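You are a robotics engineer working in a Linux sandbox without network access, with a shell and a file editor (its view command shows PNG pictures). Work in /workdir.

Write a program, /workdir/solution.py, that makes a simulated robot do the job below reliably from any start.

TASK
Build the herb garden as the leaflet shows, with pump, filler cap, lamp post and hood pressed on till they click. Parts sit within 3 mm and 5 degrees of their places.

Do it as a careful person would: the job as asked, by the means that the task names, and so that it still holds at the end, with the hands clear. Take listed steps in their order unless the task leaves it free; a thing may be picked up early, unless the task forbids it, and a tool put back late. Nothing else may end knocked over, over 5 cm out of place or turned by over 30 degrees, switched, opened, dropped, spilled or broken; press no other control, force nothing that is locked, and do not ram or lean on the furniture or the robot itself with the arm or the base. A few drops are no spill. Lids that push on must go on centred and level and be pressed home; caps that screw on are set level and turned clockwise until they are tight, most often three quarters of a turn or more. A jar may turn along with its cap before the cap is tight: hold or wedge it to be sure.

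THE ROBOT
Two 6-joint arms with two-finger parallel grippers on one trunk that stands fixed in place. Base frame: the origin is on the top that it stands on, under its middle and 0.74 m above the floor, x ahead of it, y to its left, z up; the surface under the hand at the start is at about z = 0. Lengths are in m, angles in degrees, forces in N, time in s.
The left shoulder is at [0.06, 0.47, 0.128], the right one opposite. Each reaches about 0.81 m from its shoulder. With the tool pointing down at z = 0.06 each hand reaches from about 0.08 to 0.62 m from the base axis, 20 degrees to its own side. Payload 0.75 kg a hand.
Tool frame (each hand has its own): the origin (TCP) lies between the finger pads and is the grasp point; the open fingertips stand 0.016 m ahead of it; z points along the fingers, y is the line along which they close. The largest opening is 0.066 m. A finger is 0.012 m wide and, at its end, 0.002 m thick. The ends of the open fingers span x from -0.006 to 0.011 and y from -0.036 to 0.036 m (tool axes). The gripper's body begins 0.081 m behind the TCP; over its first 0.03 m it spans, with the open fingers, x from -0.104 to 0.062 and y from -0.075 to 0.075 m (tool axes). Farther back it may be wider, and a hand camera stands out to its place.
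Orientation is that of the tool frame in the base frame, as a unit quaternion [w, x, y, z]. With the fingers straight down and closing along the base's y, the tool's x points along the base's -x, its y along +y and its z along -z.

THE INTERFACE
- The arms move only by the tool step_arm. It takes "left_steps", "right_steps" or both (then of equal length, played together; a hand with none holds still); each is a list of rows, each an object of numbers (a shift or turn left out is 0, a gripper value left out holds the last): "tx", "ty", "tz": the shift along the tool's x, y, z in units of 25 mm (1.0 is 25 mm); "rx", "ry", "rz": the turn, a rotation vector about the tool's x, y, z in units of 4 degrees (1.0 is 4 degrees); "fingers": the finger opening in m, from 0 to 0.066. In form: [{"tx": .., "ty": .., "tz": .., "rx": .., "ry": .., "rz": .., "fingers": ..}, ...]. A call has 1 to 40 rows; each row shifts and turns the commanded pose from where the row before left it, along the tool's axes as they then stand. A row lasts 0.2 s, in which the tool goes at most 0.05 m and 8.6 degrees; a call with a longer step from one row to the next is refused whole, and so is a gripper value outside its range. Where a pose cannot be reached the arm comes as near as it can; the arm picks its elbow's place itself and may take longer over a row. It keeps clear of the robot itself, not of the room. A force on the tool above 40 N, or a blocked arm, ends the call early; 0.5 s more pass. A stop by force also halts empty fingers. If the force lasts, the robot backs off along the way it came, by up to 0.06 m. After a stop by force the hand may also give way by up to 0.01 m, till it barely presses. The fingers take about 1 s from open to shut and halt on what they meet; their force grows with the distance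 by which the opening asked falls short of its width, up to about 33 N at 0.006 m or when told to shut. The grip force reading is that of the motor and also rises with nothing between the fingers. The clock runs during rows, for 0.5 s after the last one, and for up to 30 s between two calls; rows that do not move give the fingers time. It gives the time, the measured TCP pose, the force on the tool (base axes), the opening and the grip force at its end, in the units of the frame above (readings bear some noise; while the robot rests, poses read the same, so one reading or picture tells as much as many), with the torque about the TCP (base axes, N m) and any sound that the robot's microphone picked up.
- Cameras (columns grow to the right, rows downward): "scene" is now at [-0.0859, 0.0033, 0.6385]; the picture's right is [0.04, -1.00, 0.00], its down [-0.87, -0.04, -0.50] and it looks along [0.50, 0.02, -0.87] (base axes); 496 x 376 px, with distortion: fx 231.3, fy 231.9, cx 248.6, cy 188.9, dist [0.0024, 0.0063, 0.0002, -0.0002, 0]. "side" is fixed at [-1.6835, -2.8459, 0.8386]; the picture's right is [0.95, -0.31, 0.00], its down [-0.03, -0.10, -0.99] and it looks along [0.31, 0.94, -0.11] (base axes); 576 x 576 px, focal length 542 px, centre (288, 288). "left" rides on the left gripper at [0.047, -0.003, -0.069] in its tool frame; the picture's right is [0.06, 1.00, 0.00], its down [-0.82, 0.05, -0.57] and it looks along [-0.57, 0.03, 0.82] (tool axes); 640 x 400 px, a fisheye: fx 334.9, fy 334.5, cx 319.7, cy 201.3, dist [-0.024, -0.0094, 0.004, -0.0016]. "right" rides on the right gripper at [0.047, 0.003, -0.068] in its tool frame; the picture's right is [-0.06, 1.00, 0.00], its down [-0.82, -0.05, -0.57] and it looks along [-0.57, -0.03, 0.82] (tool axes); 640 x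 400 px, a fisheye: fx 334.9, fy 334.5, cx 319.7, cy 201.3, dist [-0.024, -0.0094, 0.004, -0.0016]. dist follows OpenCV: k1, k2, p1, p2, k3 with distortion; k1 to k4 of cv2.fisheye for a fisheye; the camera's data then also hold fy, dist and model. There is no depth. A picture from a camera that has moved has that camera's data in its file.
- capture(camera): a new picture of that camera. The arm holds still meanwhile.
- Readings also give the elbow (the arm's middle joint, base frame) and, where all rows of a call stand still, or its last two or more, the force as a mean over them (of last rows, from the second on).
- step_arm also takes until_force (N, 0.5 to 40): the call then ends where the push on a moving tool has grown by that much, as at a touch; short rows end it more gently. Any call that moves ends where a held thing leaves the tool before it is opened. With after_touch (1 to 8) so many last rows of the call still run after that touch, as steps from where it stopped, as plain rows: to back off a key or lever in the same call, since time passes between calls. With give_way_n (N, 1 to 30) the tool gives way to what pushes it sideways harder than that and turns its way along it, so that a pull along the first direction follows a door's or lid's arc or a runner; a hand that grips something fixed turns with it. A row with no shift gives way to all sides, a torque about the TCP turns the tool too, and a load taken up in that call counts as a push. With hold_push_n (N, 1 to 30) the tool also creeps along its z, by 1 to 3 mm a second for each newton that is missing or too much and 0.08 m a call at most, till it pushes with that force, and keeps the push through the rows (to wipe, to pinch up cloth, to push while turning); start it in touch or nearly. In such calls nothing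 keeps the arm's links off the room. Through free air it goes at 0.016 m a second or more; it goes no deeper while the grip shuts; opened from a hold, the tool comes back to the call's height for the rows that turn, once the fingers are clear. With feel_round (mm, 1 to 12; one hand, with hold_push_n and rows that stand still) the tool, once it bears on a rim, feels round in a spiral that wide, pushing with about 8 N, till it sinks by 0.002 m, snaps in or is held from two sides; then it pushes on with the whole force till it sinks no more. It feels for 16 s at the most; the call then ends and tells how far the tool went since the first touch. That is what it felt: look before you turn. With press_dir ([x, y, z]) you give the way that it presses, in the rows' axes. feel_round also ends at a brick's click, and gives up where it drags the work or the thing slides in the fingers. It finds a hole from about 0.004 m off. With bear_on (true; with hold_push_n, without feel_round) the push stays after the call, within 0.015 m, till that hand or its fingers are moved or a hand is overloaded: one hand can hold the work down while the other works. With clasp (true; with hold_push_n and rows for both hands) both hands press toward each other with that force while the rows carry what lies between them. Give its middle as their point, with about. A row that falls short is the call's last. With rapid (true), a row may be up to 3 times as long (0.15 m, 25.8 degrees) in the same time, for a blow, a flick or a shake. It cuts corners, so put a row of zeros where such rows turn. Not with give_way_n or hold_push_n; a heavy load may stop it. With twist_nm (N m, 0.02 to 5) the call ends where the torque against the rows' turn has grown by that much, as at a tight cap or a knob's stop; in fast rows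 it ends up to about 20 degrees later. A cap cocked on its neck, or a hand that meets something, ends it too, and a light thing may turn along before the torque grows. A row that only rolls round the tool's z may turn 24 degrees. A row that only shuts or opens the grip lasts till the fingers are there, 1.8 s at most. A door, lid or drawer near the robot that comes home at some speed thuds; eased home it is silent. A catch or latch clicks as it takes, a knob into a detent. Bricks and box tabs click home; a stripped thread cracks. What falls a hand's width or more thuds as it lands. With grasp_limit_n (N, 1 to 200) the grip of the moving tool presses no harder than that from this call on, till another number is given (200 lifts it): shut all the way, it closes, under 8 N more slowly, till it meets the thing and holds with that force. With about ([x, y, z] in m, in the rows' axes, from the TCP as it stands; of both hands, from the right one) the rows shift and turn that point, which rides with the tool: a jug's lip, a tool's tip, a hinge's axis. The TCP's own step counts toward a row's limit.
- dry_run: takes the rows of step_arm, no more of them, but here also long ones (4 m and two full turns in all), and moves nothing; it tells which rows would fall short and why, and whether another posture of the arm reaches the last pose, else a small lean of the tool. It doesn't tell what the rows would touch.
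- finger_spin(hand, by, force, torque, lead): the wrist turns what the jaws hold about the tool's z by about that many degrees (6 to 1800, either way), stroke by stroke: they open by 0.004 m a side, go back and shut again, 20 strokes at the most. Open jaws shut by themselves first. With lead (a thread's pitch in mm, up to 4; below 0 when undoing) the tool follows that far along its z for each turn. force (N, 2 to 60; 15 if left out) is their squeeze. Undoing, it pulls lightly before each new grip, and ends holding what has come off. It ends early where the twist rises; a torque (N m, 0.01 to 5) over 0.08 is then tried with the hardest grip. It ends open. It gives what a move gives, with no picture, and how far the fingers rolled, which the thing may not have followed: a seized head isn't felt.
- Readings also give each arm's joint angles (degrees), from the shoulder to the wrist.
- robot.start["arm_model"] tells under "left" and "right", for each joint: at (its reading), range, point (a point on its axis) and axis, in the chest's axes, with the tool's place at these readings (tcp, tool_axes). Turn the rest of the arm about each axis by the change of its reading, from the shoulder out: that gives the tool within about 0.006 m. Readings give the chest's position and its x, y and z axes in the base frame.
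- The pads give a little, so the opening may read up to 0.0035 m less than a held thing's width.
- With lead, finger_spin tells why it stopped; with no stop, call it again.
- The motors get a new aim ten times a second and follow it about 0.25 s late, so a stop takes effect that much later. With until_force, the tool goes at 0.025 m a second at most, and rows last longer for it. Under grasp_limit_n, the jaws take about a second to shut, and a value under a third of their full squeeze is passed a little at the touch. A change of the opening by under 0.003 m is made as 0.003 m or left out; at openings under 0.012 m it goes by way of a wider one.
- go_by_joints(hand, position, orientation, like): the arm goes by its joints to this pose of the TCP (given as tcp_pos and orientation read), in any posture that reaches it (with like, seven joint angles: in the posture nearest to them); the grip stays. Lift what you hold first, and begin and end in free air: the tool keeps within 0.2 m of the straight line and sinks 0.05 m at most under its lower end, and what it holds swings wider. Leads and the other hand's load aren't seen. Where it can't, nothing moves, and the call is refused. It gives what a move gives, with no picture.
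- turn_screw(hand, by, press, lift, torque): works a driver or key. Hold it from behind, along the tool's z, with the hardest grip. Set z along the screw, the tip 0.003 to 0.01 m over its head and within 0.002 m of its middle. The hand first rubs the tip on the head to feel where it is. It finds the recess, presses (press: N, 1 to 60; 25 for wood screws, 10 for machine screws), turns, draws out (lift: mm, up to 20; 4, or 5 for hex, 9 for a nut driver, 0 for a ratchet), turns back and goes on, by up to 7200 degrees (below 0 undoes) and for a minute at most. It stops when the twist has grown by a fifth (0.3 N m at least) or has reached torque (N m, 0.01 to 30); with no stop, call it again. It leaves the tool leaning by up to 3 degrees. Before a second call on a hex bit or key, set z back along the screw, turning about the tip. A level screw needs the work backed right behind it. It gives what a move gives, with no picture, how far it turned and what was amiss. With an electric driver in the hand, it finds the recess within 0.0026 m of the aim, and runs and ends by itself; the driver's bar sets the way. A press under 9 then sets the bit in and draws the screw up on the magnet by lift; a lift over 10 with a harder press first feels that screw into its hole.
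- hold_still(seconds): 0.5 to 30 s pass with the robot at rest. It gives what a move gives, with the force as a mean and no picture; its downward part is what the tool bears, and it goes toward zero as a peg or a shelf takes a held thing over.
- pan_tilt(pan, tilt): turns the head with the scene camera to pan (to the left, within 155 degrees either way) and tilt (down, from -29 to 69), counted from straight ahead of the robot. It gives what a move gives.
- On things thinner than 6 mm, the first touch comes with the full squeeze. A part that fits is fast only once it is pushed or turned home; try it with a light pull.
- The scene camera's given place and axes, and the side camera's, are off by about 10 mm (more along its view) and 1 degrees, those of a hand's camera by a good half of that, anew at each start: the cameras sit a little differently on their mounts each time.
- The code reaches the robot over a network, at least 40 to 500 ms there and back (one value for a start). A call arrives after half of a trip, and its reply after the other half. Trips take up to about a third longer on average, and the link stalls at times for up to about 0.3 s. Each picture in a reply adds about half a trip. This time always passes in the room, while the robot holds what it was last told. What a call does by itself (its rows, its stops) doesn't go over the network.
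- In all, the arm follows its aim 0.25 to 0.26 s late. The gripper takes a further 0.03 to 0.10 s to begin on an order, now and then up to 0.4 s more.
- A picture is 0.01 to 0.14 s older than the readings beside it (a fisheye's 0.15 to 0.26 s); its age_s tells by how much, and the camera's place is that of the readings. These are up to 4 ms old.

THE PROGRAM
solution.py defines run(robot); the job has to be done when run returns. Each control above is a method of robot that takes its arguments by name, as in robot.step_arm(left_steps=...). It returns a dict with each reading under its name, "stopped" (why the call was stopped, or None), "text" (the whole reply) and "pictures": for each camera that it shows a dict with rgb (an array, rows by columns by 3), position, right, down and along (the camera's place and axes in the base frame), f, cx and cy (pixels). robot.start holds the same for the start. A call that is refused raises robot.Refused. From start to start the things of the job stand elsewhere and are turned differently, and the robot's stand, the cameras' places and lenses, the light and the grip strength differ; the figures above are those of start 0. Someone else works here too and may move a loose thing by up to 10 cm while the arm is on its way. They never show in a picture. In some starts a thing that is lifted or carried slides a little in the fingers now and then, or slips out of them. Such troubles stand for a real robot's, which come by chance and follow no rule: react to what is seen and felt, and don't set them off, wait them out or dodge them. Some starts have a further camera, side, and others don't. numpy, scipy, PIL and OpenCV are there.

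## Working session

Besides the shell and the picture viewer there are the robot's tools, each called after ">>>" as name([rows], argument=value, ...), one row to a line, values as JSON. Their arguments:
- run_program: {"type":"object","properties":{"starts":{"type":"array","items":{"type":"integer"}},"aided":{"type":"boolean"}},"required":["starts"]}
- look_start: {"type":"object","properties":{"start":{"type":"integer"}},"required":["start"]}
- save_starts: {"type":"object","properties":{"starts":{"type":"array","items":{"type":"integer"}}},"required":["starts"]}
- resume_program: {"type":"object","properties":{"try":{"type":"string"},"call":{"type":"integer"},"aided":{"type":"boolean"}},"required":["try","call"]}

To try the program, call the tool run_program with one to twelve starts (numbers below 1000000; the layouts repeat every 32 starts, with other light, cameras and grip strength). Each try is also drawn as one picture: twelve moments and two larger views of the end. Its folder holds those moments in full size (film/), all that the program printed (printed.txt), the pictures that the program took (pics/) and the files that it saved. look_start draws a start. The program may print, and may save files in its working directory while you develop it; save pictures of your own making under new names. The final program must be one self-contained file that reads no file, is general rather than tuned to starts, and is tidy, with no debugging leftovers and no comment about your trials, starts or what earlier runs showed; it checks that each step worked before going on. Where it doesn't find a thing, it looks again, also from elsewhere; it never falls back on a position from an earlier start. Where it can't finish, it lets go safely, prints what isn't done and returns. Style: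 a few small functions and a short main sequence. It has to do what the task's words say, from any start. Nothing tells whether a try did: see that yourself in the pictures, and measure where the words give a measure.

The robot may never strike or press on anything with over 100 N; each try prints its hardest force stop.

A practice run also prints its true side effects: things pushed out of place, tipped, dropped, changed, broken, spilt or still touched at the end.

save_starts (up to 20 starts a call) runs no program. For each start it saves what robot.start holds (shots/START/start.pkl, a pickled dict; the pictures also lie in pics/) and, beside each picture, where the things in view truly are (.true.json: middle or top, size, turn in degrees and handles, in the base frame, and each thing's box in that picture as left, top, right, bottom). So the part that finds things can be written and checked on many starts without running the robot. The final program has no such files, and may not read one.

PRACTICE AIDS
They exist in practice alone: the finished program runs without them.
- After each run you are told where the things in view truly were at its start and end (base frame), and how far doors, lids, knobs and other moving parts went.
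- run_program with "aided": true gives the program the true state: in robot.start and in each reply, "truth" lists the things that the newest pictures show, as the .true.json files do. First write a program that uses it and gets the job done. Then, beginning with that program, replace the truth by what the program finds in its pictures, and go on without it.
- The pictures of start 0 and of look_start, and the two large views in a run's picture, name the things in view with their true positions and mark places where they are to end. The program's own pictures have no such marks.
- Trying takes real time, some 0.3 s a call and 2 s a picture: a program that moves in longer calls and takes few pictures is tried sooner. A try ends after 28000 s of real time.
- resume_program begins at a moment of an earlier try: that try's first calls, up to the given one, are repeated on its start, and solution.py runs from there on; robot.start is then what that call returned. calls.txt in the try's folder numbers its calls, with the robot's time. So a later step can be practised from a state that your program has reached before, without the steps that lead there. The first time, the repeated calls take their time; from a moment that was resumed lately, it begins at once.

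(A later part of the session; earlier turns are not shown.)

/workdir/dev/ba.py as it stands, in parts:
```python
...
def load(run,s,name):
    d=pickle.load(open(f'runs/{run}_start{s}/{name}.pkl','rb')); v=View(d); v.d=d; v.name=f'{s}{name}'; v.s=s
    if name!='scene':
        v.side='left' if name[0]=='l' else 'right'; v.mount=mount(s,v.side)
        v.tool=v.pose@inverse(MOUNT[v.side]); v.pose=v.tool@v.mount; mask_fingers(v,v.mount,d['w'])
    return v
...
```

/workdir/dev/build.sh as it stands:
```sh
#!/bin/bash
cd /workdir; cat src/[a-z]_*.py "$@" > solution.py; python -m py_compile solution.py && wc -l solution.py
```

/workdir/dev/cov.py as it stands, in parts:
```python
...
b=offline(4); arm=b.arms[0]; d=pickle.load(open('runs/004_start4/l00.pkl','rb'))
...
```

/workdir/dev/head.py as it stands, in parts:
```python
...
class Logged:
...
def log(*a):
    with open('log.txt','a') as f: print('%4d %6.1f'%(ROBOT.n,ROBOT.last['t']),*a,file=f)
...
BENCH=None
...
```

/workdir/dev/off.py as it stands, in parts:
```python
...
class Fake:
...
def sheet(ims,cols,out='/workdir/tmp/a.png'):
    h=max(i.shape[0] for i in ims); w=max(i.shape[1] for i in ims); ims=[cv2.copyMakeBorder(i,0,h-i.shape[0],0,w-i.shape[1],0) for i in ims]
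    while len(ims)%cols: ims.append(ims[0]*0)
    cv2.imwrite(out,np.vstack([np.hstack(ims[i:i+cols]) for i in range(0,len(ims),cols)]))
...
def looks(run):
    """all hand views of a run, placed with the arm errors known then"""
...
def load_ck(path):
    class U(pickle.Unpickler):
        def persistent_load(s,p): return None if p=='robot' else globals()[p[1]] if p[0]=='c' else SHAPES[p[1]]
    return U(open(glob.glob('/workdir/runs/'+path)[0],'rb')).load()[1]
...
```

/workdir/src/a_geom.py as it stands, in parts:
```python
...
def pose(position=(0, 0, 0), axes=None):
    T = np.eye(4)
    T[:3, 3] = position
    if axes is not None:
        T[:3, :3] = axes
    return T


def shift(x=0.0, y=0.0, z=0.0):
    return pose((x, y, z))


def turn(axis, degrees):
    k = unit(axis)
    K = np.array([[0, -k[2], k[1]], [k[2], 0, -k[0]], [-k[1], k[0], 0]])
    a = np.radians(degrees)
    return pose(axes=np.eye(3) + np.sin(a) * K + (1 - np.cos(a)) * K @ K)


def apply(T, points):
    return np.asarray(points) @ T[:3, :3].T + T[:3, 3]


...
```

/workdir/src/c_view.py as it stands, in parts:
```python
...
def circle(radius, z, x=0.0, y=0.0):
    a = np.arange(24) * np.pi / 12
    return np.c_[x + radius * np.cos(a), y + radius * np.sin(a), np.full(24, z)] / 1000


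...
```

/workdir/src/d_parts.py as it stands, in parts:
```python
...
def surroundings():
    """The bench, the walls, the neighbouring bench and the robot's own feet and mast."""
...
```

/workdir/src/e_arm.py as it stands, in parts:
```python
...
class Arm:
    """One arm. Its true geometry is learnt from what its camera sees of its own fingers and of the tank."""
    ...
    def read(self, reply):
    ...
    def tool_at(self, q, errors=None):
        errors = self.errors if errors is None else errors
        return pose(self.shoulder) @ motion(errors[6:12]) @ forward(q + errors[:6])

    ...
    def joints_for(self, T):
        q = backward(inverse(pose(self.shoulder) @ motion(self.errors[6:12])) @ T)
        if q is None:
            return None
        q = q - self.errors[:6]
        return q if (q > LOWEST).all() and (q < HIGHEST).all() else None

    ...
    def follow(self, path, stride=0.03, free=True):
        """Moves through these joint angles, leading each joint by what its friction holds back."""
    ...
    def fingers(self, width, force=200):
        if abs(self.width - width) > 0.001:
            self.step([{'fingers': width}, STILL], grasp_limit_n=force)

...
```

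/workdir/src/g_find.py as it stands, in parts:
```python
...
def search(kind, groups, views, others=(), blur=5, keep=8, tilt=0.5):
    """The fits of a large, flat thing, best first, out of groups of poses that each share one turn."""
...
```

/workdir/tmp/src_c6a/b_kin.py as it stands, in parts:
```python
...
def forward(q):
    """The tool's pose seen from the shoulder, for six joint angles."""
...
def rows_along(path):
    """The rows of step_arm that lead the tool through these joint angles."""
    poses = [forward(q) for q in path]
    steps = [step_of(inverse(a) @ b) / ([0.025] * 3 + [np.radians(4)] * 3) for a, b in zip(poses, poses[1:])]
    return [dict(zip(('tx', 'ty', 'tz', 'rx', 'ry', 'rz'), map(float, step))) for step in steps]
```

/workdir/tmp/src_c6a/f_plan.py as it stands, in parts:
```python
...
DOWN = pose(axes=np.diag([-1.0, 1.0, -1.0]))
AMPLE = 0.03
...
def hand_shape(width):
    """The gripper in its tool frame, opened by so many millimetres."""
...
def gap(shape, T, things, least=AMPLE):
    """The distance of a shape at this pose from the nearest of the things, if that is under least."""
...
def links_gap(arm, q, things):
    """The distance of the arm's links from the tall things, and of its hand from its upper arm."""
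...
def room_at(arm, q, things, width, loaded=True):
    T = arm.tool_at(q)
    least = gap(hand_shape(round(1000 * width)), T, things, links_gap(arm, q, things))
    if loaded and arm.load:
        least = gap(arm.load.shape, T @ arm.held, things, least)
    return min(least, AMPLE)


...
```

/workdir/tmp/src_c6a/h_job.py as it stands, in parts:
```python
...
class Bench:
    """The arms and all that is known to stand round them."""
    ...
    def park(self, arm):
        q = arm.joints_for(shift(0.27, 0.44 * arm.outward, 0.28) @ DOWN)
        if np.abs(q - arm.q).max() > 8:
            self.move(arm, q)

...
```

```bash
cd /workdir; grep -n "TROUBLE\|=====" runs/016_start40/log.txt | cut -c1-170 | sed 's/  */ /g' | head -40; echo; grep -n "TROUBLE\|=====" runs/016_start32/log.txt | cut -c1-170 | sed 's/  */ /g' | head -40
```

```text
21: 69 156.9 ===== rest pump from [471.68 210.21 31.87] tilt 88.88 left 1.21 tilt 90.0 [556.67 424.15 15.5 ] leans 1.69 0.0
27: 79 201.5 TROUBLE the pump did not come along
34: 95 230.0 ===== rest pump from [472.05 210.8 32.06] tilt 89.31 left 1.17 tilt 90.0 [556.16 408.64 15.5 ] leans 0.73 0.0
44: 112 272.2 ===== rest pump from [540.75 424.12 15.81] tilt 89.51 left 2.85 tilt 0.0 [540. 425. 0.5] leans 35.52 54.0
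53: 129 306.6 ===== pump 0 drop 0.0 from [541.58 425.07 25.09] tilt 0.8 left 0.87 leans 0.8 0.0
74: 153 352.9 ===== float 0 drop 0.0 from [399.49 306.66 61.18] tilt 0.71 left 0.99 leans 0.71 0.02
92: 173 392.6 ===== deck 0 drop 0.0 from [432.71 7.65 32.65] tilt 0.16 right 0.92 leans 14.84 15.16
111: 201 444.6 ===== cap 0 drop 0.0 from [481.8 290.54 23.64] tilt 0.63 left 1.76 leans 0.63 0.05
131: 227 497.1 ===== pot -118 drop 0.0 from [365.58 213.08 43.8 ] tilt 1.11 left 3.25 leans 23.26 23.94
150: 251 540.7 ===== pot -56 drop 0.0 from [228.31 227.32 43.51] tilt 15.98 left 2.59 leans 7.85 11.96
152: 253 548.0 TROUBLE the pot is not where it was
158: 266 580.1 ===== pot -56 drop 0.0 from [226.18 225.89 41.41] tilt 1.44 left 2.41 leans 10.91 11.96
177: 289 628.6 ===== pot 56 drop 0.0 from [310.35 307.23 41.96] tilt 2.6 left 1.88 leans 2.6 0.04
196: 311 669.4 ===== pot 118 drop 0.0 from [299.01 374.91 42.08] tilt 2.07 left 1.81 leans 2.07 0.05
215: 332 709.6 ===== plug -118 drop 0.01 from [377.27 343.51 47.37] tilt 2.17 left 1.71 leans 21.89 24.03
234: 359 759.8 ===== plug -56 drop 0.01 from [139.65 234.06 12.75] tilt 86.13 left 3.13 leans 41.23 44.96
255: 389 848.9 ===== plug 56 drop 0.01 from [144.09 354.36 13.05] tilt 85.2 left 4.08 leans 40.26 45.02
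259: 399 871.8 TROUBLE the fingers met something at the plug
262: 412 893.3 ===== plug 56 drop 0.01 from [143.48 355.28 14.08] tilt 85.61 left 4.02 leans 50.11 36.02
265: 418 912.2 TROUBLE the fingers met something at the plug
268: 431 936.4 ===== plug 56 drop 0.01 from [143.94 354.36 14.48] tilt 86.28 left 4.09 leans 50.89 36.02
271: 435 948.3 TROUBLE the plug is not where it was
274: 448 971.6 ===== plug 56 drop 0.01 from [143.45 354.37 15.14] tilt 86.99 left 3.96 leans 51.44 36.02
277: 454 986.8 TROUBLE the fingers met something at the plug
280: 467 1011.3 ===== plug 56 drop 0.01 from [143.84 354.39 14.43] tilt 86.38 left 4.02 leans 41.44 45.02
284: 480 1049.5 TROUBLE the fingers met something at the plug
287: 493 1071.2 ===== plug 56 drop 0.01 from [143.03 355.29 13.81] tilt 86.6 left 4.36 leans 41.69 45.02
291: 504 1095.3 TROUBLE the fingers met something at the plug
294: 517 1116.9 ===== plug 56 drop 0.01 from [143.81 355.18 14.86] tilt 86.88 left 4.1 leans 51.51 36.02
297: 523 1135.4 TROUBLE the fingers met something at the plug
300: 536 1159.7 ===== plug 56 drop 0.01 from [143.99 354.36 13.99] tilt 87.18 left 4.17 leans 51.62 36.02
304: 544 1182.5 TROUBLE the fingers met something at the plug
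307: 557 1206.5 ===== plug 56 drop 0.01 from [143.79 354.55 14.27] tilt 86.31 left 4.26 leans 51.08 36.02
310: 565 1227.0 TROUBLE the fingers met something at the plug
313: 578 1251.3 ===== plug 56 drop 0.01 from [143.98 354.27 14.55] tilt 86.51 left 3.93 leans 50.79 36.02
316: 582 1263.5 TROUBLE the plug is not where it was

20: 69 151.3 ===== rest pump from [467.09 323.43 29.93] tilt 89.79 left 1.33 tilt 90.0 [556.66 424.15 15.5 ] leans 0.25 0.0
30: 86 209.5 ===== rest pump from [539.99 439.87 14.86] tilt 89.89 left 2.98 tilt 0.0 [540. 440. 0.5] leans 35.89 54.0
40: 104 249.3 ===== pump 0 drop 0.0 from [540.55 440.12 24.3 ] tilt 0.66 left 0.95 leans 0.66 0.0
61: 129 294.4 ===== float 0 drop 0.0 from [400.23 307.66 60.39] tilt 0.07 left 0.9 leans 0.07 0.04
79: 152 336.2 ===== deck 0 drop 0.0 from [429.84 6.89 33.15] tilt 0.4 left 0.89 leans 14.6 15.06
98: 180 384.1 ===== cap 0 drop 0.0 from [394.75 251.36 22.67] tilt 1.84 left 1.98 leans 1.84 0.08
118: 212 434.9 ===== pot -118 drop 0.0 from [225.91 226.34 40.74] tilt 0.88 left 3.28 leans 23.75 24.04
137: 235 476.7 ===== pot -56 drop 0.0 from [270.59 342.63 40.71] tilt 1.48 left 2.42 leans 10.53 12.02
156: 258 518.1 ===== pot 56 drop 0.0 from [284.32 420.62 41.76] tilt 2.6 left 1.86 leans 2.6 0.05
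175: 284 563.9 ===== rest pot from [ 82.13 295.89 22.75] tilt 177.99 left 6.62 tilt 78.0 [465.73 375.65 31.07] leans 45.2 58.6
184: 301 599.7 ===== pot 118 drop 0.0 from [450.89 393.82 37.88] tilt 78.22 left 4.94 leans 3.28 75.04
203: 327 648.4 ===== plug -118 drop 0.01 from [368.16 414.23 45.29] tilt 1.61 left 1.69 leans 22.39 23.96
222: 356 697.5 ===== rest plug from [231. 474.08 10.48] tilt 87.26 left 1.98 tilt 87.0 [474.85 380.13 27.64] leans 4.49 3.0
232: 373 732.8 ===== plug -56 drop 0.01 from [451.54 394.96 26.85] tilt 87.39 left 3.88 leans 51.39 35.98
251: 399 786.0 ===== rest plug from [182.28 466.09 22.73] tilt 107.12 left 3.2 tilt 87.0 [474.85 380.13 28.14] leans 21.65 3.0
253: 401 794.9 TROUBLE the plug is not where it was
263: 479 952.6 ===== rest plug from [181.84 467.36 22.58] tilt 110.79 left 3.35 tilt 87.0 [474.85 380.13 28.14] leans 25.56 3.0
265: 483 984.6 TROUBLE the plug is not where it was
275: 561 1142.4 ===== rest plug from [181.61 466.83 22.32] tilt 106.83 left 3.47 tilt 87.0 [474.85 380.13 28.14] leans 21.09 3.0
277: 565 1168.1 TROUBLE the plug is not where it was
287: 643 1323.5 ===== rest plug from [181.47 467.69 22.07] tilt 110.92 left 3.51 tilt 87.0 [474.85 380.13 28.14] leans 24.72 3.0
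289: 647 1348.8 TROUBLE the plug is not where it was
299: 725 1507.3 ===== plug 56 drop 0.01 from [537.78 395.13 11.62] tilt 87.36 left 4.6 leans 13.83 74.95
318: 753 1564.0 ===== rest plug from [181.71 467.31 22.95] tilt 109.85 left 3.71 tilt 87.0 [474.85 380.13 28.14] leans 22.69 3.0
320: 755 1574.3 TROUBLE the plug is not where it was
323: 768 1601.8 ===== rest plug from [180.69 466.72 20.5 ] tilt 100.93 left 3.5 tilt 87.0 [474.85 380.13 28.14] leans 19.57 3.0
325: 771 1612.0 TROUBLE the plug is not where it was
334: 849 1769.7 ===== rest plug from [181.29 467.36 22.84] tilt 112.01 left 4.09 tilt 87.0 [468.27 372.53 28.14] leans 21.92 18.0
336: 853 1784.8 TROUBLE the plug is not where it was
345: 931 1943.4 ===== rest plug from [181.92 467.61 23.63] tilt 113.63 left 3.93 tilt 87.0 [468.27 372.53 28.14] leans 13.2 18.0
348: 943 1969.3 TROUBLE the fingers met something at the plug
351: 956 1994.2 ===== rest plug from [181.07 467.77 21.49] tilt 103.99 left 3.69 tilt 87.0 [474.85 380.13 28.14] leans 17.05 3.0
353: 959 2001.1 TROUBLE the plug is not where it was
356: 972 2028.2 ===== rest plug from [180.39 467.15 20.83] tilt 101.61 left 3.92 tilt 87.0 [474.85 380.13 28.14] leans 15.59 3.0
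358: 975 2035.6 TROUBLE the plug is not where it was
361: 988 2058.8 ===== plug 118 drop 0.01 from [180.95 467.91 19.11] tilt 97.77 left 8.9 leans 34.28 75.01
364: 995 2072.7 TROUBLE the fingers met something at the plug
367:1008 2095.7 ===== plug 118 drop 0.01 from [180.5 470.34 14.88] tilt 85.76 left 6.89 leans 14.8 75.01
370:1019 2114.4 TROUBLE the fingers met something at the plug
373:1032 2139.5 ===== plug 118 drop 0.01 from [181.29 471.23 12.73] tilt 86.31 left 6.12 leans 14.72 75.01
```

```bash
cd /workdir; dev/seg 016_start40 359 366; dev/seg 016_start40 389 456 "stock"; dev/seg 016_start32 1008 1050 stock; python3 - <<'E'
exec(open('/workdir/dev/off.py').read())
L=looks('016_start40'); print([k for k in L if 389<k<456])
for k in L:
    if 389<k<400 or 412<k<418 or 431<k<436: print(k,L[k]['q'])
E
```

```text
359 see plug 0.87 70 [-0.74 0.5 -0.03]
359 off seat plug 0.89 -0.03 0.92 False
359 CHECKPOINT s8
359 ===== plug -56 drop 0.01 from [139.65 234.06 12.75] tilt 86.13 left 3.13 leans 41.23 44.96
359 route 0.01 7
364 see plug 0.64 118 [-0.18 0.55 0.48]
389 see plug 0.75 68 [-0.07 -1.55 -2.08]
389 off seat plug 1.56 -2.08 2.76 False
389 CHECKPOINT s9
389 ===== plug 56 drop 0.01 from [144.09 354.36 13.05] tilt 85.2 left 4.08 leans 40.26 45.02
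389 route 0.01 2
391 see plug 0.45 113 [-1.98 0.84 0.6]
398 lower 23.02 [-0.39 -1.37 34.5] [-0.8 -1.5 1.2]
399 TROUBLE the fingers met something at the plug
412 look_for plug 6 []
412 ===== plug 56 drop 0.01 from [143.48 355.28 14.08] tilt 85.61 left 4.02 leans 50.11 36.02
415 see plug 0.7 115 [0.91 1.51 0.26]
417 lower 11.15 [0.64 -0.26 21.7] [-0.7 0.3 2.4]
418 TROUBLE the fingers met something at the plug
431 look_for plug 6 []
431 ===== plug 56 drop 0.01 from [143.94 354.36 14.48] tilt 86.28 left 4.09 leans 50.89 36.02
432 route 0.01 2
435 see plug 0.0 0 [0. 0. 0.]
435 TROUBLE the plug is not where it was
448 look_for plug 6 []
448 ===== plug 56 drop 0.01 from [143.45 354.37 15.14] tilt 86.99 left 3.96 leans 51.44 36.02
451 see plug 0.68 115 [1.09 2.61 -0.86]
453 lower 11.75 [-0.43 0.77 22.95] [-0.1 -0.1 1.8]
454 TROUBLE the fingers met something at the plug
1008 look_for plug 6 []
1008 ===== plug 118 drop 0.01 from [180.5 470.34 14.88] tilt 85.76 left 6.89 leans 14.8 75.01
1011 see plug 0.68 117 [-0.61 -0.53 -0.57]
1018 lower 44.35 [1.23 -2.9 59.64] [0.2 0.1 1.5]
1019 TROUBLE the fingers met something at the plug
1032 look_for plug 6 []
1032 ===== plug 118 drop 0.01 from [181.29 471.23 12.73] tilt 86.31 left 6.12 leans 14.72 75.01
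1035 see plug 0.64 113 [-1.32 -2.2 -0.14]
1042 lower 35.39 [6.22 6.64 47.96] [2.2 1. -1.]
1043 TROUBLE the fingers met something at the plug
[391, 402, 404, 406, 408, 410, 412, 415, 421, 423, 425, 427, 429, 431, 435, 438, 440, 442, 444, 446, 448, 451]
391 [-103.84  -11.08  148.35   32.68   74.73   26.47]
415 [-102.86   -1.63  144.1    32.69   81.44 -146.69]
435 [ -45.26  -17.54  139.69    5.6    88.59 -150.89]
```

```bash
cd /workdir; grep -l dry_run dev/*.py; grep -rh -i -A3 "fall short\|falls short\|would" runs/00[3-8]*/*.txt | cut -c1-400 | head -20; cat > dev/x6.py <<'E'
def run(robot):
    global ROBOT,BENCH
    ROBOT=Logged(robot); BENCH=b=Bench(ROBOT); ROBOT.cap=5000; a=b.arms[0]; b.park(a); a.fingers(0.04)
    q0=np.array([-60,-15,110,0,85,0.]); a.follow([q0]); rng=np.random.default_rng(1); out=[]
    def ask(q):
        path=list(np.linspace(a.aim,q,13)); r=robot.dry_run(left_steps=rows_along(path)); return r
    for q in ([-103.84,-8,149.35,32.68,72.73,26.47],[-102.86,3,144.1,32.69,77.44,-146.69],[-102.86,6,144.1,32.69,74.44,-146.69],[0,-5,160,0,25,0]):
        r=ask(np.array(q)); log(q,{k:v for k,v in r.items() if k!='pictures'})
E
dev/build.sh dev/head.py dev/aid.py dev/x6.py
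```

```text
1850 solution.py
```

>>> run_program(starts=[4], aided=true)

```text
start 4: the program ran to its end; ended at 10 s after 7 calls; force stops 0; side effects: none; picture: runs/018_start4/film.png
truly, at the start (base frame, m): level float middle [0.411, 0.299, 0.06], turned -90.0 degrees; pot deck middle [0.44, -0.001, 0.033], turned -90.0 degrees; net pot middle [0.197, 0.199, 0.042], turned 111.0 degrees; seed plug middle [0.22, 0.409, 0.045], turned 48.0 degrees; seedling dome middle [0.223, -0.211, 0.036], turned -90.0 degrees; net pot middle [0.236, 0.299, 0.042], turned -90.0 degrees; seed plug middle [0.393, 0.244, 0.045], turned -70.0 degrees; seedling dome middle [0.305, -0.211, 0.036], turned -90.0 degrees; net pot middle [0.321, 0.219, 0.042], turned -90.0 degrees; seed plug middle [0.379, 0.418, 0.045], turned 8.0 degrees; seedling dome middle [0.387, -0.211, 0.036], turned -90.0 degrees; net pot middle [0.321, 0.299, 0.042], turned -90.0 degrees; seed plug middle [0.496, 0.415, 0.045], turned -163.0 degrees; seedling dome middle [0.469, -0.211, 0.036], turned -90.0 degrees; water pump middle [0.445, 0.248, 0.031], turned -60.0 degrees; filler cap middle [0.461, 0.325, 0.023], turned -61.0 degrees
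truly, at the end (base frame, m): level float middle [0.411, 0.299, 0.06], turned -90.0 degrees; pot deck middle [0.44, -0.001, 0.033], turned -90.0 degrees; net pot middle [0.197, 0.199, 0.042], turned 111.0 degrees; seed plug middle [0.22, 0.409, 0.045], turned 48.0 degrees; seedling dome middle [0.223, -0.211, 0.036], turned -90.0 degrees; net pot middle [0.236, 0.299, 0.042], turned -90.0 degrees; seed plug middle [0.393, 0.244, 0.045], turned -70.0 degrees; seedling dome middle [0.305, -0.211, 0.036], turned -90.0 degrees; net pot middle [0.321, 0.219, 0.042], turned -90.0 degrees; seed plug middle [0.379, 0.418, 0.045], turned 8.0 degrees; seedling dome middle [0.387, -0.211, 0.036], turned -90.0 degrees; net pot middle [0.321, 0.299, 0.042], turned -90.0 degrees; seedling dome middle [0.469, -0.211, 0.036], turned -90.0 degrees; water pump middle [0.445, 0.248, 0.031], turned -60.0 degrees; filler cap middle [0.461, 0.325, 0.023], turned -61.0 degrees; lamp post middle [0.346, -0.276, 0.03], turned 90.0 degrees
```

```bash
cd /workdir; cut -c1-900 runs/018_start4/log.txt
```

```text
   3    8.7 [-103.84, -8, 149.35, 32.68, 72.73, 26.47] {'stopped': None, 'text': 'every row is in reach', 'every row is in reach': '', 'truth': [{'name': 'level float', 'centre': [0.411, 0.299, 0.06], 'size': [0.018, 0.018, 0.088], 'yaw': -90.0, 'tilt': 0, 'foot_top_z': [0.016, 0.104]}, {'name': 'pot deck', 'centre': [0.44, -0.001, 0.033], 'size': [0.31, 0.124, 0.034], 'yaw': -90.0, 'tilt': 0, 'foot_top_z': [0.016, 0.05]}, {'name': 'net pot', 'centre': [0.197, 0.199, 0.042], 'size': [0.047, 0.047, 0.051], 'yaw': 111.0, 'tilt': 0, 'foot_top_z': [0.016, 0.067]}, {'name': 'seed plug', 'centre': [0.22, 0.409, 0.045], 'size': [0.029, 0.029, 0.058], 'yaw': 48.0, 'tilt': 0, 'foot_top_z': [0.016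, 0.074]}, {'name': 'seedling dome', 'centre': [0.223, -0.211, 0.036], 'size': [0.054, 0.054, 0.04], 'yaw': -90.0, 'tilt': 0, 'foot_top_z': [0.016, 0.056]}, {'name': 'net pot', 'centre': [0.236, 0.299, 0.
   3    8.7 [-102.86, 3, 144.1, 32.69, 77.44, -146.69] {'stopped': None, 'text': 'every row is in reach', 'every row is in reach': '', 'truth': [{'name': 'level float', 'centre': [0.411, 0.299, 0.06], 'size': [0.018, 0.018, 0.088], 'yaw': -90.0, 'tilt': 0, 'foot_top_z': [0.016, 0.104]}, {'name': 'pot deck', 'centre': [0.44, -0.001, 0.033], 'size': [0.31, 0.124, 0.034], 'yaw': -90.0, 'tilt': 0, 'foot_top_z': [0.016, 0.05]}, {'name': 'net pot', 'centre': [0.197, 0.199, 0.042], 'size': [0.047, 0.047, 0.051], 'yaw': 111.0, 'tilt': 0, 'foot_top_z': [0.016, 0.067]}, {'name': 'seed plug', 'centre': [0.22, 0.409, 0.045], 'size': [0.029, 0.029, 0.058], 'yaw': 48.0, 'tilt': 0, 'foot_top_z': [0.016, 0.074]}, {'name': 'seedling dome', 'centre': [0.223, -0.211, 0.036], 'size': [0.054, 0.054, 0.04], 'yaw': -90.0, 'tilt': 0, 'foot_top_z': [0.016, 0.056]}, {'name': 'net pot', 'centre': [0.236, 0.299, 0.
   3    8.7 [-102.86, 6, 144.1, 32.69, 74.44, -146.69] {'stopped': None, 'text': 'every row is in reach', 'every row is in reach': '', 'truth': [{'name': 'level float', 'centre': [0.411, 0.299, 0.06], 'size': [0.018, 0.018, 0.088], 'yaw': -90.0, 'tilt': 0, 'foot_top_z': [0.016, 0.104]}, {'name': 'pot deck', 'centre': [0.44, -0.001, 0.033], 'size': [0.31, 0.124, 0.034], 'yaw': -90.0, 'tilt': 0, 'foot_top_z': [0.016, 0.05]}, {'name': 'net pot', 'centre': [0.197, 0.199, 0.042], 'size': [0.047, 0.047, 0.051], 'yaw': 111.0, 'tilt': 0, 'foot_top_z': [0.016, 0.067]}, {'name': 'seed plug', 'centre': [0.22, 0.409, 0.045], 'size': [0.029, 0.029, 0.058], 'yaw': 48.0, 'tilt': 0, 'foot_top_z': [0.016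, 0.074]}, {'name': 'seedling dome', 'centre': [0.223, -0.211, 0.036], 'size': [0.054, 0.054, 0.04], 'yaw': -90.0, 'tilt': 0, 'foot_top_z': [0.016, 0.056]}, {'name': 'net pot', 'centre': [0.236, 0.299, 0.
   3    8.7 [0, -5, 160, 0, 25, 0] {'stopped': None, 'text': "left hand would fall short: row 12 (row 12: the arm would meet the robot's body; short by 0.015 m and 3.0 degrees; no clear posture reaches the last pose from here; it does with the tool turned by [-11.0, 11.0, 0.0] degrees about the base axes)", 'left hand would fall short': "row 12 (row 12: the arm would meet the robot's body; short by 0.015 m and 3.0 degrees; no clear posture reaches the last pose from here; it does with the tool turned by [-11.0, 11.0, 0.0] degrees about the base axes)", 'truth': [{'name': 'level float', 'centre': [0.411, 0.299, 0.06], 'size': [0.018, 0.018, 0.088], 'yaw': -90.0, 'tilt': 0, 'foot_top_z': [0.016, 0.104]}, {'name': 'pot deck', 'centre': [0.44, -0.001, 0.033], 'size': [0.31, 0.124, 0.034], 'yaw': -90.0, 'tilt': 0, 'foot_top_z': [0.016, 0.05]}, {'name': 'net pot', 'centre': [0.197, 0.199, 0.04
```

```bash
cd /workdir; cat > dev/u7.py <<'E'
exec(open('/workdir/dev/off.py').read())
Q=[]
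for run,ns in (('016_start40',(391,415,451)),('016_start32',(1011,1035))):
    L=looks(run); b=load_ck(run+'/ck_s-1.pkl'); a=b.arms[0]; fixed=[t for t in b.things if t.kind=='fixed']
    for n in ns:
        T=a.tool_at(L[n]['q']); print(run,n,T[:3,3]*1000,L[n]['q'],a.errors[:6],a.errors[6:9]*1000)
        for h in (0,.01,.02,.03,.04):
            q=a.joints_for(shift(z=-h)@T); print('   ',h,q,'%.1f'%(1000*room_at(a,q,fixed[1:],0.04)),'%.1f'%(1000*links_gap(a,q,fixed))); Q.append(q)
pickle.dump(Q,open('/workdir/tmp/Q.pkl','wb'))
print(Fake(0).start['arm_model']['left']['range'])
E
python3 dev/u7.py; cat > dev/x6.py <<'E'
def run(robot):
    global ROBOT,BENCH,AMPLE
    ROBOT=Logged(robot); BENCH=b=Bench(ROBOT); ROBOT.cap=5000; a=b.arms[0]; b.park(a); a.fingers(0.04)
    q0=np.array([-40,-15,100,0,90,0.]); a.follow([q0]); rng=np.random.default_rng(int(1000*abs(robot.start['right_tcp_pos'][0]))); out=[]
    def ask(q):
        r=robot.dry_run(left_steps=rows_along(list(np.linspace(a.aim,q,9))))['text']; out.append((q,r)); return r
    for q in pickle.load(open('/workdir/tmp/Q.pkl','rb')): log(q,ask(q)[:170])
    fixed=[t for t in b.things if t.kind=='fixed']; t0=time.time()
    while len(out)<1200 and time.time()-t0<420:
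        r,f=rng.uniform(0.09,0.3),rng.uniform(-130,10)
        T=pose(a.shoulder*[1,1,0])@turn(Z,f)@shift(r,0,rng.choice([0.02,0.04,0.07,0.12,0.2]))@turn(Z,rng.uniform(0,360))@turn(Y,rng.uniform(-60,60))@turn(X,rng.normal()*10)@DOWN
        q=a.joints_for(T)
        if q is None or not -0.004<room_at(a,q,fixed[1:],0.04): continue
        if rng.random()>0.25 and r>0.22: continue
        try: ask(q)
        except robot.Refused as e: pass
    pickle.dump(out,open('dry.pkl','wb'))
E
dev/build.sh dev/head.py dev/aid.py dev/x6.py
```

```text
016_start40 391 [114.62 335.92  65.2 ] [-103.84  -11.08  148.35   32.68   74.73   26.47] [ 1.31 -0.49  0.34 -1.4  -0.83  1.72] [-16.74   4.19   4.55]
    0 [-103.84  -11.08  148.35   32.68   74.73   26.47] 12.0 29.2
    0.01 [-103.83   -8.98  149.1    33.16   72.3    24.92] 11.1 39.8
    0.02 [-103.81   -6.76  149.76   33.72   69.85   23.31] 10.3 43.7
    0.03 [-103.79   -4.43  150.34   34.37   67.4    21.62] 9.4 45.0
    0.04 [-103.77   -1.99  150.82   35.12   64.95   19.86] 8.6 47.4
016_start40 415 [119.91 338.02  67.22] [-102.86   -1.63  144.1    32.69   81.44 -146.69] [ 1.31 -0.49  0.34 -1.4  -0.83  1.72] [-16.74   4.19   4.55]
    0 [-102.86   -1.63  144.1    32.69   81.44 -146.69] 28.0 54.2
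    0.01 [-102.84    0.45  144.61   32.95   79.22 -148.05] 19.7 54.3
    0.02 [-102.83    2.62  145.03   33.27   77.02 -149.44] 16.2 55.4
    0.03 [-102.82    4.86  145.37   33.64   74.82 -150.85] 13.5 57.5
    0.04 [-102.8     7.18  145.62   34.08   72.65 -152.28] 11.1 60.5
016_start40 451 [119.28 336.67  68.11] [-103.94   -1.3   144.11   33.29   81.81 -147.58] [ 1.31 -0.49  0.34 -1.4  -0.83  1.72] [-16.74   4.19   4.55]
    0 [-103.94   -1.3   144.11   33.29   81.81 -147.58] 28.8 54.4
    0.01 [-103.93    0.79  144.61   33.55   79.62 -148.97] 21.0 54.5
    0.02 [-103.91    2.96  145.02   33.86   77.43 -150.37] 16.8 55.6
    0.03 [-103.9     5.21  145.35   34.23   75.25 -151.8 ] 14.3 57.7
    0.04 [-103.88    7.53  145.59   34.66   73.1  -153.25] 11.8 60.7
016_start32 1011 [185.08 483.15  81.18] [ 13.32 -26.14 146.78  -9.71  72.25  96.55] [-1.03  0.21  0.28  3.94  1.07 -0.32] [-6.11  4.03  4.73]
    0 [ 13.32 -26.14 146.78  -9.71  72.25  96.55] 16.2 34.9
    0.01 [ 13.3  -24.69 148.02  -9.8   69.58  96.82] 15.1 32.7
    0.02 [ 13.28 -23.09 149.19  -9.91  66.82  97.11] 14.9 31.8
    0.03 [ 13.26 -21.35 150.3  -10.05  63.99  97.42] 14.0 32.2
    0.04 [ 13.24 -19.46 151.33 -10.21  61.08  97.76] 5.2 34.0
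016_start32 1035 [191.65 496.53  75.9 ] [ 21.42 -27.42 148.38 -12.29  67.91 112.51] [-1.03  0.21  0.28  3.94  1.07 -0.32] [-6.11  4.03  4.73]
    0 [ 21.42 -27.42 148.38 -12.29  67.91 112.51] 11.8 30.8
    0.01 [ 21.4  -25.91 149.63 -12.46  65.19 112.93] 12.2 30.8
    0.02 [ 21.38 -24.25 150.81 -12.66  62.38 113.39] 11.4 30.8
    0.03 [ 21.36 -22.43 151.92 -12.9   59.48 113.88] 10.5 30.8
    0.04 [ 21.34 -20.45 152.96 -13.19  56.49 114.42] 9.7 30.8
[[-175.0, 175.0], [-104.0, 70.0], [0.0, 0.0], [2.0, 178.0], [-175.0, 175.0], [-105.0, 126.0], [-175.0, 175.0]]
1859 solution.py
```

>>> run_program(starts=[4], aided=true)

```text
start 4: the program ran to its end; ended at 342 s after 1175 calls; force stops 0; side effects: none; picture: runs/019_start4/film.png
truly, at the start (base frame, m): level float middle [0.411, 0.299, 0.06], turned -90.0 degrees; pot deck middle [0.44, -0.001, 0.033], turned -90.0 degrees; net pot middle [0.197, 0.199, 0.042], turned 111.0 degrees; seed plug middle [0.22, 0.409, 0.045], turned 48.0 degrees; seedling dome middle [0.223, -0.211, 0.036], turned -90.0 degrees; net pot middle [0.236, 0.299, 0.042], turned -90.0 degrees; seed plug middle [0.393, 0.244, 0.045], turned -70.0 degrees; seedling dome middle [0.305, -0.211, 0.036], turned -90.0 degrees; net pot middle [0.321, 0.219, 0.042], turned -90.0 degrees; seed plug middle [0.379, 0.418, 0.045], turned 8.0 degrees; seedling dome middle [0.387, -0.211, 0.036], turned -90.0 degrees; net pot middle [0.321, 0.299, 0.042], turned -90.0 degrees; seed plug middle [0.496, 0.415, 0.045], turned -163.0 degrees; seedling dome middle [0.469, -0.211, 0.036], turned -90.0 degrees; water pump middle [0.445, 0.248, 0.031], turned -60.0 degrees; filler cap middle [0.461, 0.325, 0.023], turned -61.0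 degrees
truly, at the end (base frame, m): level float middle [0.411, 0.299, 0.06], turned -90.0 degrees; pot deck middle [0.44, -0.001, 0.033], turned -90.0 degrees; net pot middle [0.197, 0.199, 0.042], turned 111.0 degrees; seed plug middle [0.22, 0.409, 0.045], turned 48.0 degrees; seedling dome middle [0.223, -0.211, 0.036], turned -90.0 degrees; net pot middle [0.236, 0.299, 0.042], turned -90.0 degrees; seed plug middle [0.393, 0.244, 0.045], turned -70.0 degrees; seedling dome middle [0.305, -0.211, 0.036], turned -90.0 degrees; net pot middle [0.321, 0.219, 0.042], turned -90.0 degrees; seed plug middle [0.379, 0.418, 0.045], turned 8.0 degrees; seedling dome middle [0.387, -0.211, 0.036], turned -90.0 degrees; net pot middle [0.321, 0.299, 0.042], turned -90.0 degrees; seed plug middle [0.496, 0.415, 0.045], turned -163.0 degrees; seedling dome middle [0.469, -0.211, 0.036], turned -90.0 degrees; water pump middle [0.445, 0.248, 0.031], turned -60.0 degrees; filler cap middle [0.461, 0.325, 0.023], turned -61.0 degrees
```

```bash
cd /workdir; cut -c12-200 runs/019_start4/log.txt; python3 - <<'E'
import pickle,re,collections
D=pickle.load(open('/workdir/runs/019_start4/dry.pkl','rb'))
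print(len(D),collections.Counter(re.sub(r'[-\d.]+','#',t)[:100] for q,t in D).most_common(12))
E
```

```text
 [-103.84  -11.08  148.35   32.68   74.73   26.47] every row is in reach
 [-103.83   -8.98  149.1    33.16   72.3    24.92] every row is in reach
 [-103.81   -6.76  149.76   33.72   69.85   23.31] left hand would fall short: row 8 (row 8: the arm would meet the robot's body; short by 0.006 m and 4.0 degrees; no clear posture reaches 
 [-103.79   -4.43  150.34   34.37   67.4    21.62] left hand would fall short: row 8 (row 8: the arm would meet the robot's body; short by 0.008 m and 5.0 degrees; no clear posture reaches 
 [-103.77   -1.99  150.82   35.12   64.95   19.86] left hand would fall short: row 8 (row 8: the arm would meet the robot's body; short by 0.013 m and 8.0 degrees; no clear posture reaches 
 [-102.86   -1.63  144.1    32.69   81.44 -146.69] every row is in reach
 [-102.84    0.45  144.61   32.95   79.22 -148.05] every row is in reach
 [-102.83    2.62  145.03   33.27   77.02 -149.44] every row is in reach
 [-102.82    4.86  145.37   33.64   74.82 -150.85] every row is in reach
 [-102.8     7.18  145.62   34.08   72.65 -152.28] every row is in reach
 [-103.94   -1.3   144.11   33.29   81.81 -147.58] every row is in reach
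 [-103.93    0.79  144.61   33.55   79.62 -148.97] every row is in reach
 [-103.91    2.96  145.02   33.86   77.43 -150.37] every row is in reach
 [-103.9     5.21  145.35   34.23   75.25 -151.8 ] every row is in reach
 [-103.88    7.53  145.59   34.66   73.1  -153.25] every row is in reach
 [ 13.32 -26.14 146.78  -9.71  72.25  96.55] every row is in reach
 [ 13.3  -24.69 148.02  -9.8   69.58  96.82] left hand would fall short: row 8 (row 8: the arm would meet the robot's body; short by 0.004 m and 1.0 degrees; no clear posture reaches the la
 [ 13.28 -23.09 149.19  -9.91  66.82  97.11] left hand would fall short: row 8 (row 8: the arm would meet the robot's body; short by 0.007 m and 1.0 degrees; no clear posture reaches the la
 [ 13.26 -21.35 150.3  -10.05  63.99  97.42] left hand would fall short: row 8 (row 8: the arm would meet the robot's body; short by 0.012 m and 2.0 degrees; no clear posture reaches the la
 [ 13.24 -19.46 151.33 -10.21  61.08  97.76] left hand would fall short: row 8 (row 8: the arm would meet the robot's body; short by 0.014 m and 2.0 degrees; no clear posture reaches the la
 [ 21.42 -27.42 148.38 -12.29  67.91 112.51] every row is in reach
 [ 21.4  -25.91 149.63 -12.46  65.19 112.93] every row is in reach
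 [ 21.38 -24.25 150.81 -12.66  62.38 113.39] left hand would fall short: row 8 (row 8: the arm would meet the robot's body; short by 0.006 m and 1.0 degrees; no clear posture reaches the la
 [ 21.36 -22.43 151.92 -12.9   59.48 113.88] left hand would fall short: row 8 (row 8: the arm would meet the robot's body; short by 0.009 m and 1.0 degrees; no clear posture reaches the la
 [ 21.34 -20.45 152.96 -13.19  56.49 114.42] left hand would fall short: row 8 (row 8: the arm would meet the robot's body; short by 0.01 m and 1.0 degrees; no clear posture reaches the las
1172 [('every row is in reach', 1041), ("left hand would fall short: row # (row #: the arm would meet the robot's body; short by # m and # de", 122), ("left hand would fall short: row #, # (row #: the arm would meet the robot's body; short by # m and #", 9)]
```

```bash
cd /workdir; cat > dev/u8.py <<'E'
exec(open('/workdir/dev/off.py').read())
import re
D=pickle.load(open('/workdir/runs/019_start4/dry.pkl','rb')); a=Arm(Fake(4),'left'); fixed=surroundings()
bad=np.array(['short' in t for q,t in D]); Q=np.array([q for q,t in D]); short=np.array([float(re.search(r'short by ([\d.]+)',t).group(1)) if 'short' in t else 0 for q,t in D])
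H=hand_shape(40).skin
room=np.array([gap(hand_shape(40),a.tool_at(q),fixed[-1:],0.06) for q in Q])*1000; lg=np.array([links_gap(a,q,fixed) for q in Q])*1000
for lo in range(-5,40,5): m=(room>=lo)&(room<lo+5); print('base gap',lo,m.sum(),bad[m].sum())
for lo in range(-5,70,10): m=(lg>=lo)&(lg<lo+10); print('link gap',lo,m.sum(),bad[m].sum())
for k in np.flatnonzero(bad&(room>10))[:40]:
    P=apply(forward(Q[k]),H)*1000; r=np.hypot(P[:,0],P[:,1]); i=np.argmin(r+1000*(P[:,2]>60)); print(k,Q[k].round(),'%.0f %.0f'%(room[k],lg[k]),short[k],'nearest r %.0f z %.0f'%(r[i],P[i,2]),(H[i]*1000).round())
E
python3 dev/u8.py
```

```text
base gap -5 29 18
base gap 0 46 28
base gap 5 50 26
base gap 10 66 30
base gap 15 48 10
base gap 20 54 6
base gap 25 62 7
base gap 30 65 5
base gap 35 68 0
link gap -5 68 6
link gap 5 77 8
link gap 15 105 14
link gap 25 115 26
link gap 35 132 25
link gap 45 118 20
link gap 55 111 10
link gap 65 103 7
2 [-104.   -7.  150.   34.   70.   23.] 14 46 0.006 nearest r 86 z -5 [ 36. -75. -81.]
3 [-104.   -4.  150.   34.   67.   22.] 14 47 0.008 nearest r 86 z -15 [ 36. -75. -81.]
4 [-104.   -2.  151.   35.   65.   20.] 13 50 0.013 nearest r 86 z -26 [ 36. -75. -81.]
16 [ 13. -25. 148. -10.  70.  97.] 13 37 0.004 nearest r 81 z 32 [ 12. -75. -81.]
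17 [ 13. -23. 149. -10.  67.  97.] 12 36 0.007 nearest r 81 z 22 [ 12. -75. -81.]
22 [ 21. -24. 151. -13.  62. 113.] 11 25 0.006 nearest r 81 z 13 [-12. -75. -81.]
23 [ 21. -22. 152. -13.  59. 114.] 11 25 0.009 nearest r 81 z 3 [-12. -75. -81.]
35 [-49.  -0. 140. -14.  89.  -5.] 12 62 0.026 nearest r 88 z -64 [ 8. 22. 17.]
51 [-50. -11. 152. -25.  55. 163.] 19 42 0.007 nearest r 94 z -34 [-36. -75. -81.]
124 [-25.   9. 150. -53.  67. -25.] 16 76 0.006 nearest r 111 z -86 [-36.  75. -81.]
157 [-37. -12. 144.  -8.  82. 156.] 16 49 0.031 nearest r 93 z -68 [ -2. -22.  17.]
165 [-45. -11. 145.  24.  79.   6.] 26 46 0.007 nearest r 101 z -10 [ 29. -62. -58.]
168 [-93.   5. 133.   1.  92.   7.] 32 86 0.006 nearest r 110 z -60 [  8. -20.  17.]
178 [ -9.  -2. 154. -56.  64. 153.] 26 69 0.005 nearest r 109 z -10 [ -12.  -75. -115.]
203 [-145.   -1.  141.   18.   88. -164.] 18 56 0.028 nearest r 95 z -67 [-2. 22. 17.]
205 [-100.    2.  145.   31.   86.   22.] 20 40 0.007 nearest r 91 z 19 [ 36. -75. -81.]
207 [-99.  -9. 140.  -8.  82. -36.] 26 44 0.018 nearest r 103 z -62 [ 8. 22. 17.]
248 [-75.  -0. 150.  47.  68.  14.] 26 65 0.003 nearest r 104 z -23 [ 36. -75. -81.]
303 [ -87.  -12.  154.  -47.   21. -138.] 29 27 0.003 nearest r 102 z -33 [-113.  -22. -140.]
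369 [-44.   7. 133.  11.  93.   8.] 34 82 0.009 nearest r 111 z -61 [  8. -22.  17.]
394 [-100.   -4.  146.   29.   83.   30.] 17 38 0.005 nearest r 86 z 28 [ 36. -75. -81.]
404 [-51.   8. 137.  14.  93.   5.] 14 63 0.032 nearest r 90 z -61 [  8. -22.  17.]
407 [ -85.  -16.  146.   16.   79. -131.] 11 7 0.017 nearest r 78 z 45 [-36.  75. -81.]
417 [-70.  -8. 143.  16.  84.   5.] 16 51 0.025 nearest r 93 z -68 [  8. -22.  17.]
427 [-108.   20.  110.    6.   78.   19.] 60 18 0.025 nearest r 269 z -23 [ 62. -18. -62.]
443 [-155.  -24.  158.   59.   49.   52.] 29 37 0.029 nearest r 101 z -9 [ -36.  -75. -115.]
464 [-149.   -0.  145.   22.   67.    6.] 15 81 0.014 nearest r 116 z -55 [ 29. -62. -58.]
518 [-158.    5.  147.   37.   68.   17.] 22 68 0.015 nearest r 103 z -33 [ 36. -75. -81.]
519 [-43. -15. 148.  -7.  65. 152.] 14 35 0.01 nearest r 86 z 35 [-104.  -22.  -94.]
537 [-163.  -15.  154.   48.   68.   38.] 21 53 0.018 nearest r 92 z 26 [  12.  -75. -115.]
567 [-142.  -11.  155.   43.   50. -124.] 21 52 0.015 nearest r 95 z -24 [  36.   75. -115.]
573 [  3.  11. 147. -41.  71. 165.] 16 70 0.008 nearest r 104 z -35 [-36. -75. -81.]
595 [-115.    2.  150.   42.   72.   12.] 14 51 0.009 nearest r 89 z -23 [ 36. -75. -81.]
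628 [ -0. -22. 157. -16.  36. 133.] 15 47 0.008 nearest r 86 z -10 [ -36.  -75. -115.]
634 [-10.  -9. 163. -77.  44. -34.] 14 66 0.017 nearest r 92 z -54 [ -36.   75. -115.]
660 [-54.  10. 148.  45.  69.  27.] 10 75 0.01 nearest r 111 z -44 [ 12. -75. -81.]
766 [-151.  -17.  156.   28.   48.   65.] 12 44 0.03 nearest r 87 z -43 [-36. -75. -81.]
779 [ 27. -20. 160. -43.  34. -83.] 17 22 0.006 nearest r 93 z -22 [ -36.   75. -115.]
787 [-12.   5. 137.   2.  93. 163.] 16 70 0.022 nearest r 92 z -61 [ -2. -20.  17.]
790 [-16.  -6. 154. -45.  55. 146.] 20 64 0.015 nearest r 104 z 1 [ -36.  -75. -115.]
```

```bash
cd /workdir; cat > dev/u8.py <<'E'
exec(open('/workdir/dev/off.py').read())
import re
D=pickle.load(open('/workdir/runs/019_start4/dry.pkl','rb'))
bad=np.array(['short' in t for q,t in D]); Q=np.array([q for q,t in D]); short=np.array([float(re.search(r'short by ([\d.]+)',t).group(1)) if 'short' in t else 0 for q,t in D])
H=hand_shape(40).skin; part=np.where(H[:,2]>-0.057,0,np.where(H[:,0]<-0.045,2,1))
ims=[]
for k,col in ((0,(255,0,0)),(1,(0,160,0)),(2,(0,0,255))):
  for z0,z1 in ((-128,-95),(-95,-60),(-60,-30),(-30,10),(10,50)):
    im=np.full((340,340,3),255,np.uint8)
    for q,b in zip(Q,bad):
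        if b: continue
        P=apply(forward(q),H[part==k])*1000; P=P[(P[:,2]>z0)&(P[:,2]<=z1)&(np.abs(P[:,:2]).max(1)<168)]
        im[(170-P[:,0]).astype(int),(170-P[:,1]).astype(int)]=col
    for r in (80,100,120): cv2.circle(im,(170,170),r,(150,150,150),1)
    cv2.putText(im,'%s z %d..%d'%(['finger','body','d405'][k],z0+128,z1+128),(110,170),0,0.45,(0,0,0),1); ims.append(im)
sheet(ims,5)
E
python3 dev/u8.py
```

```text
(no output)
```

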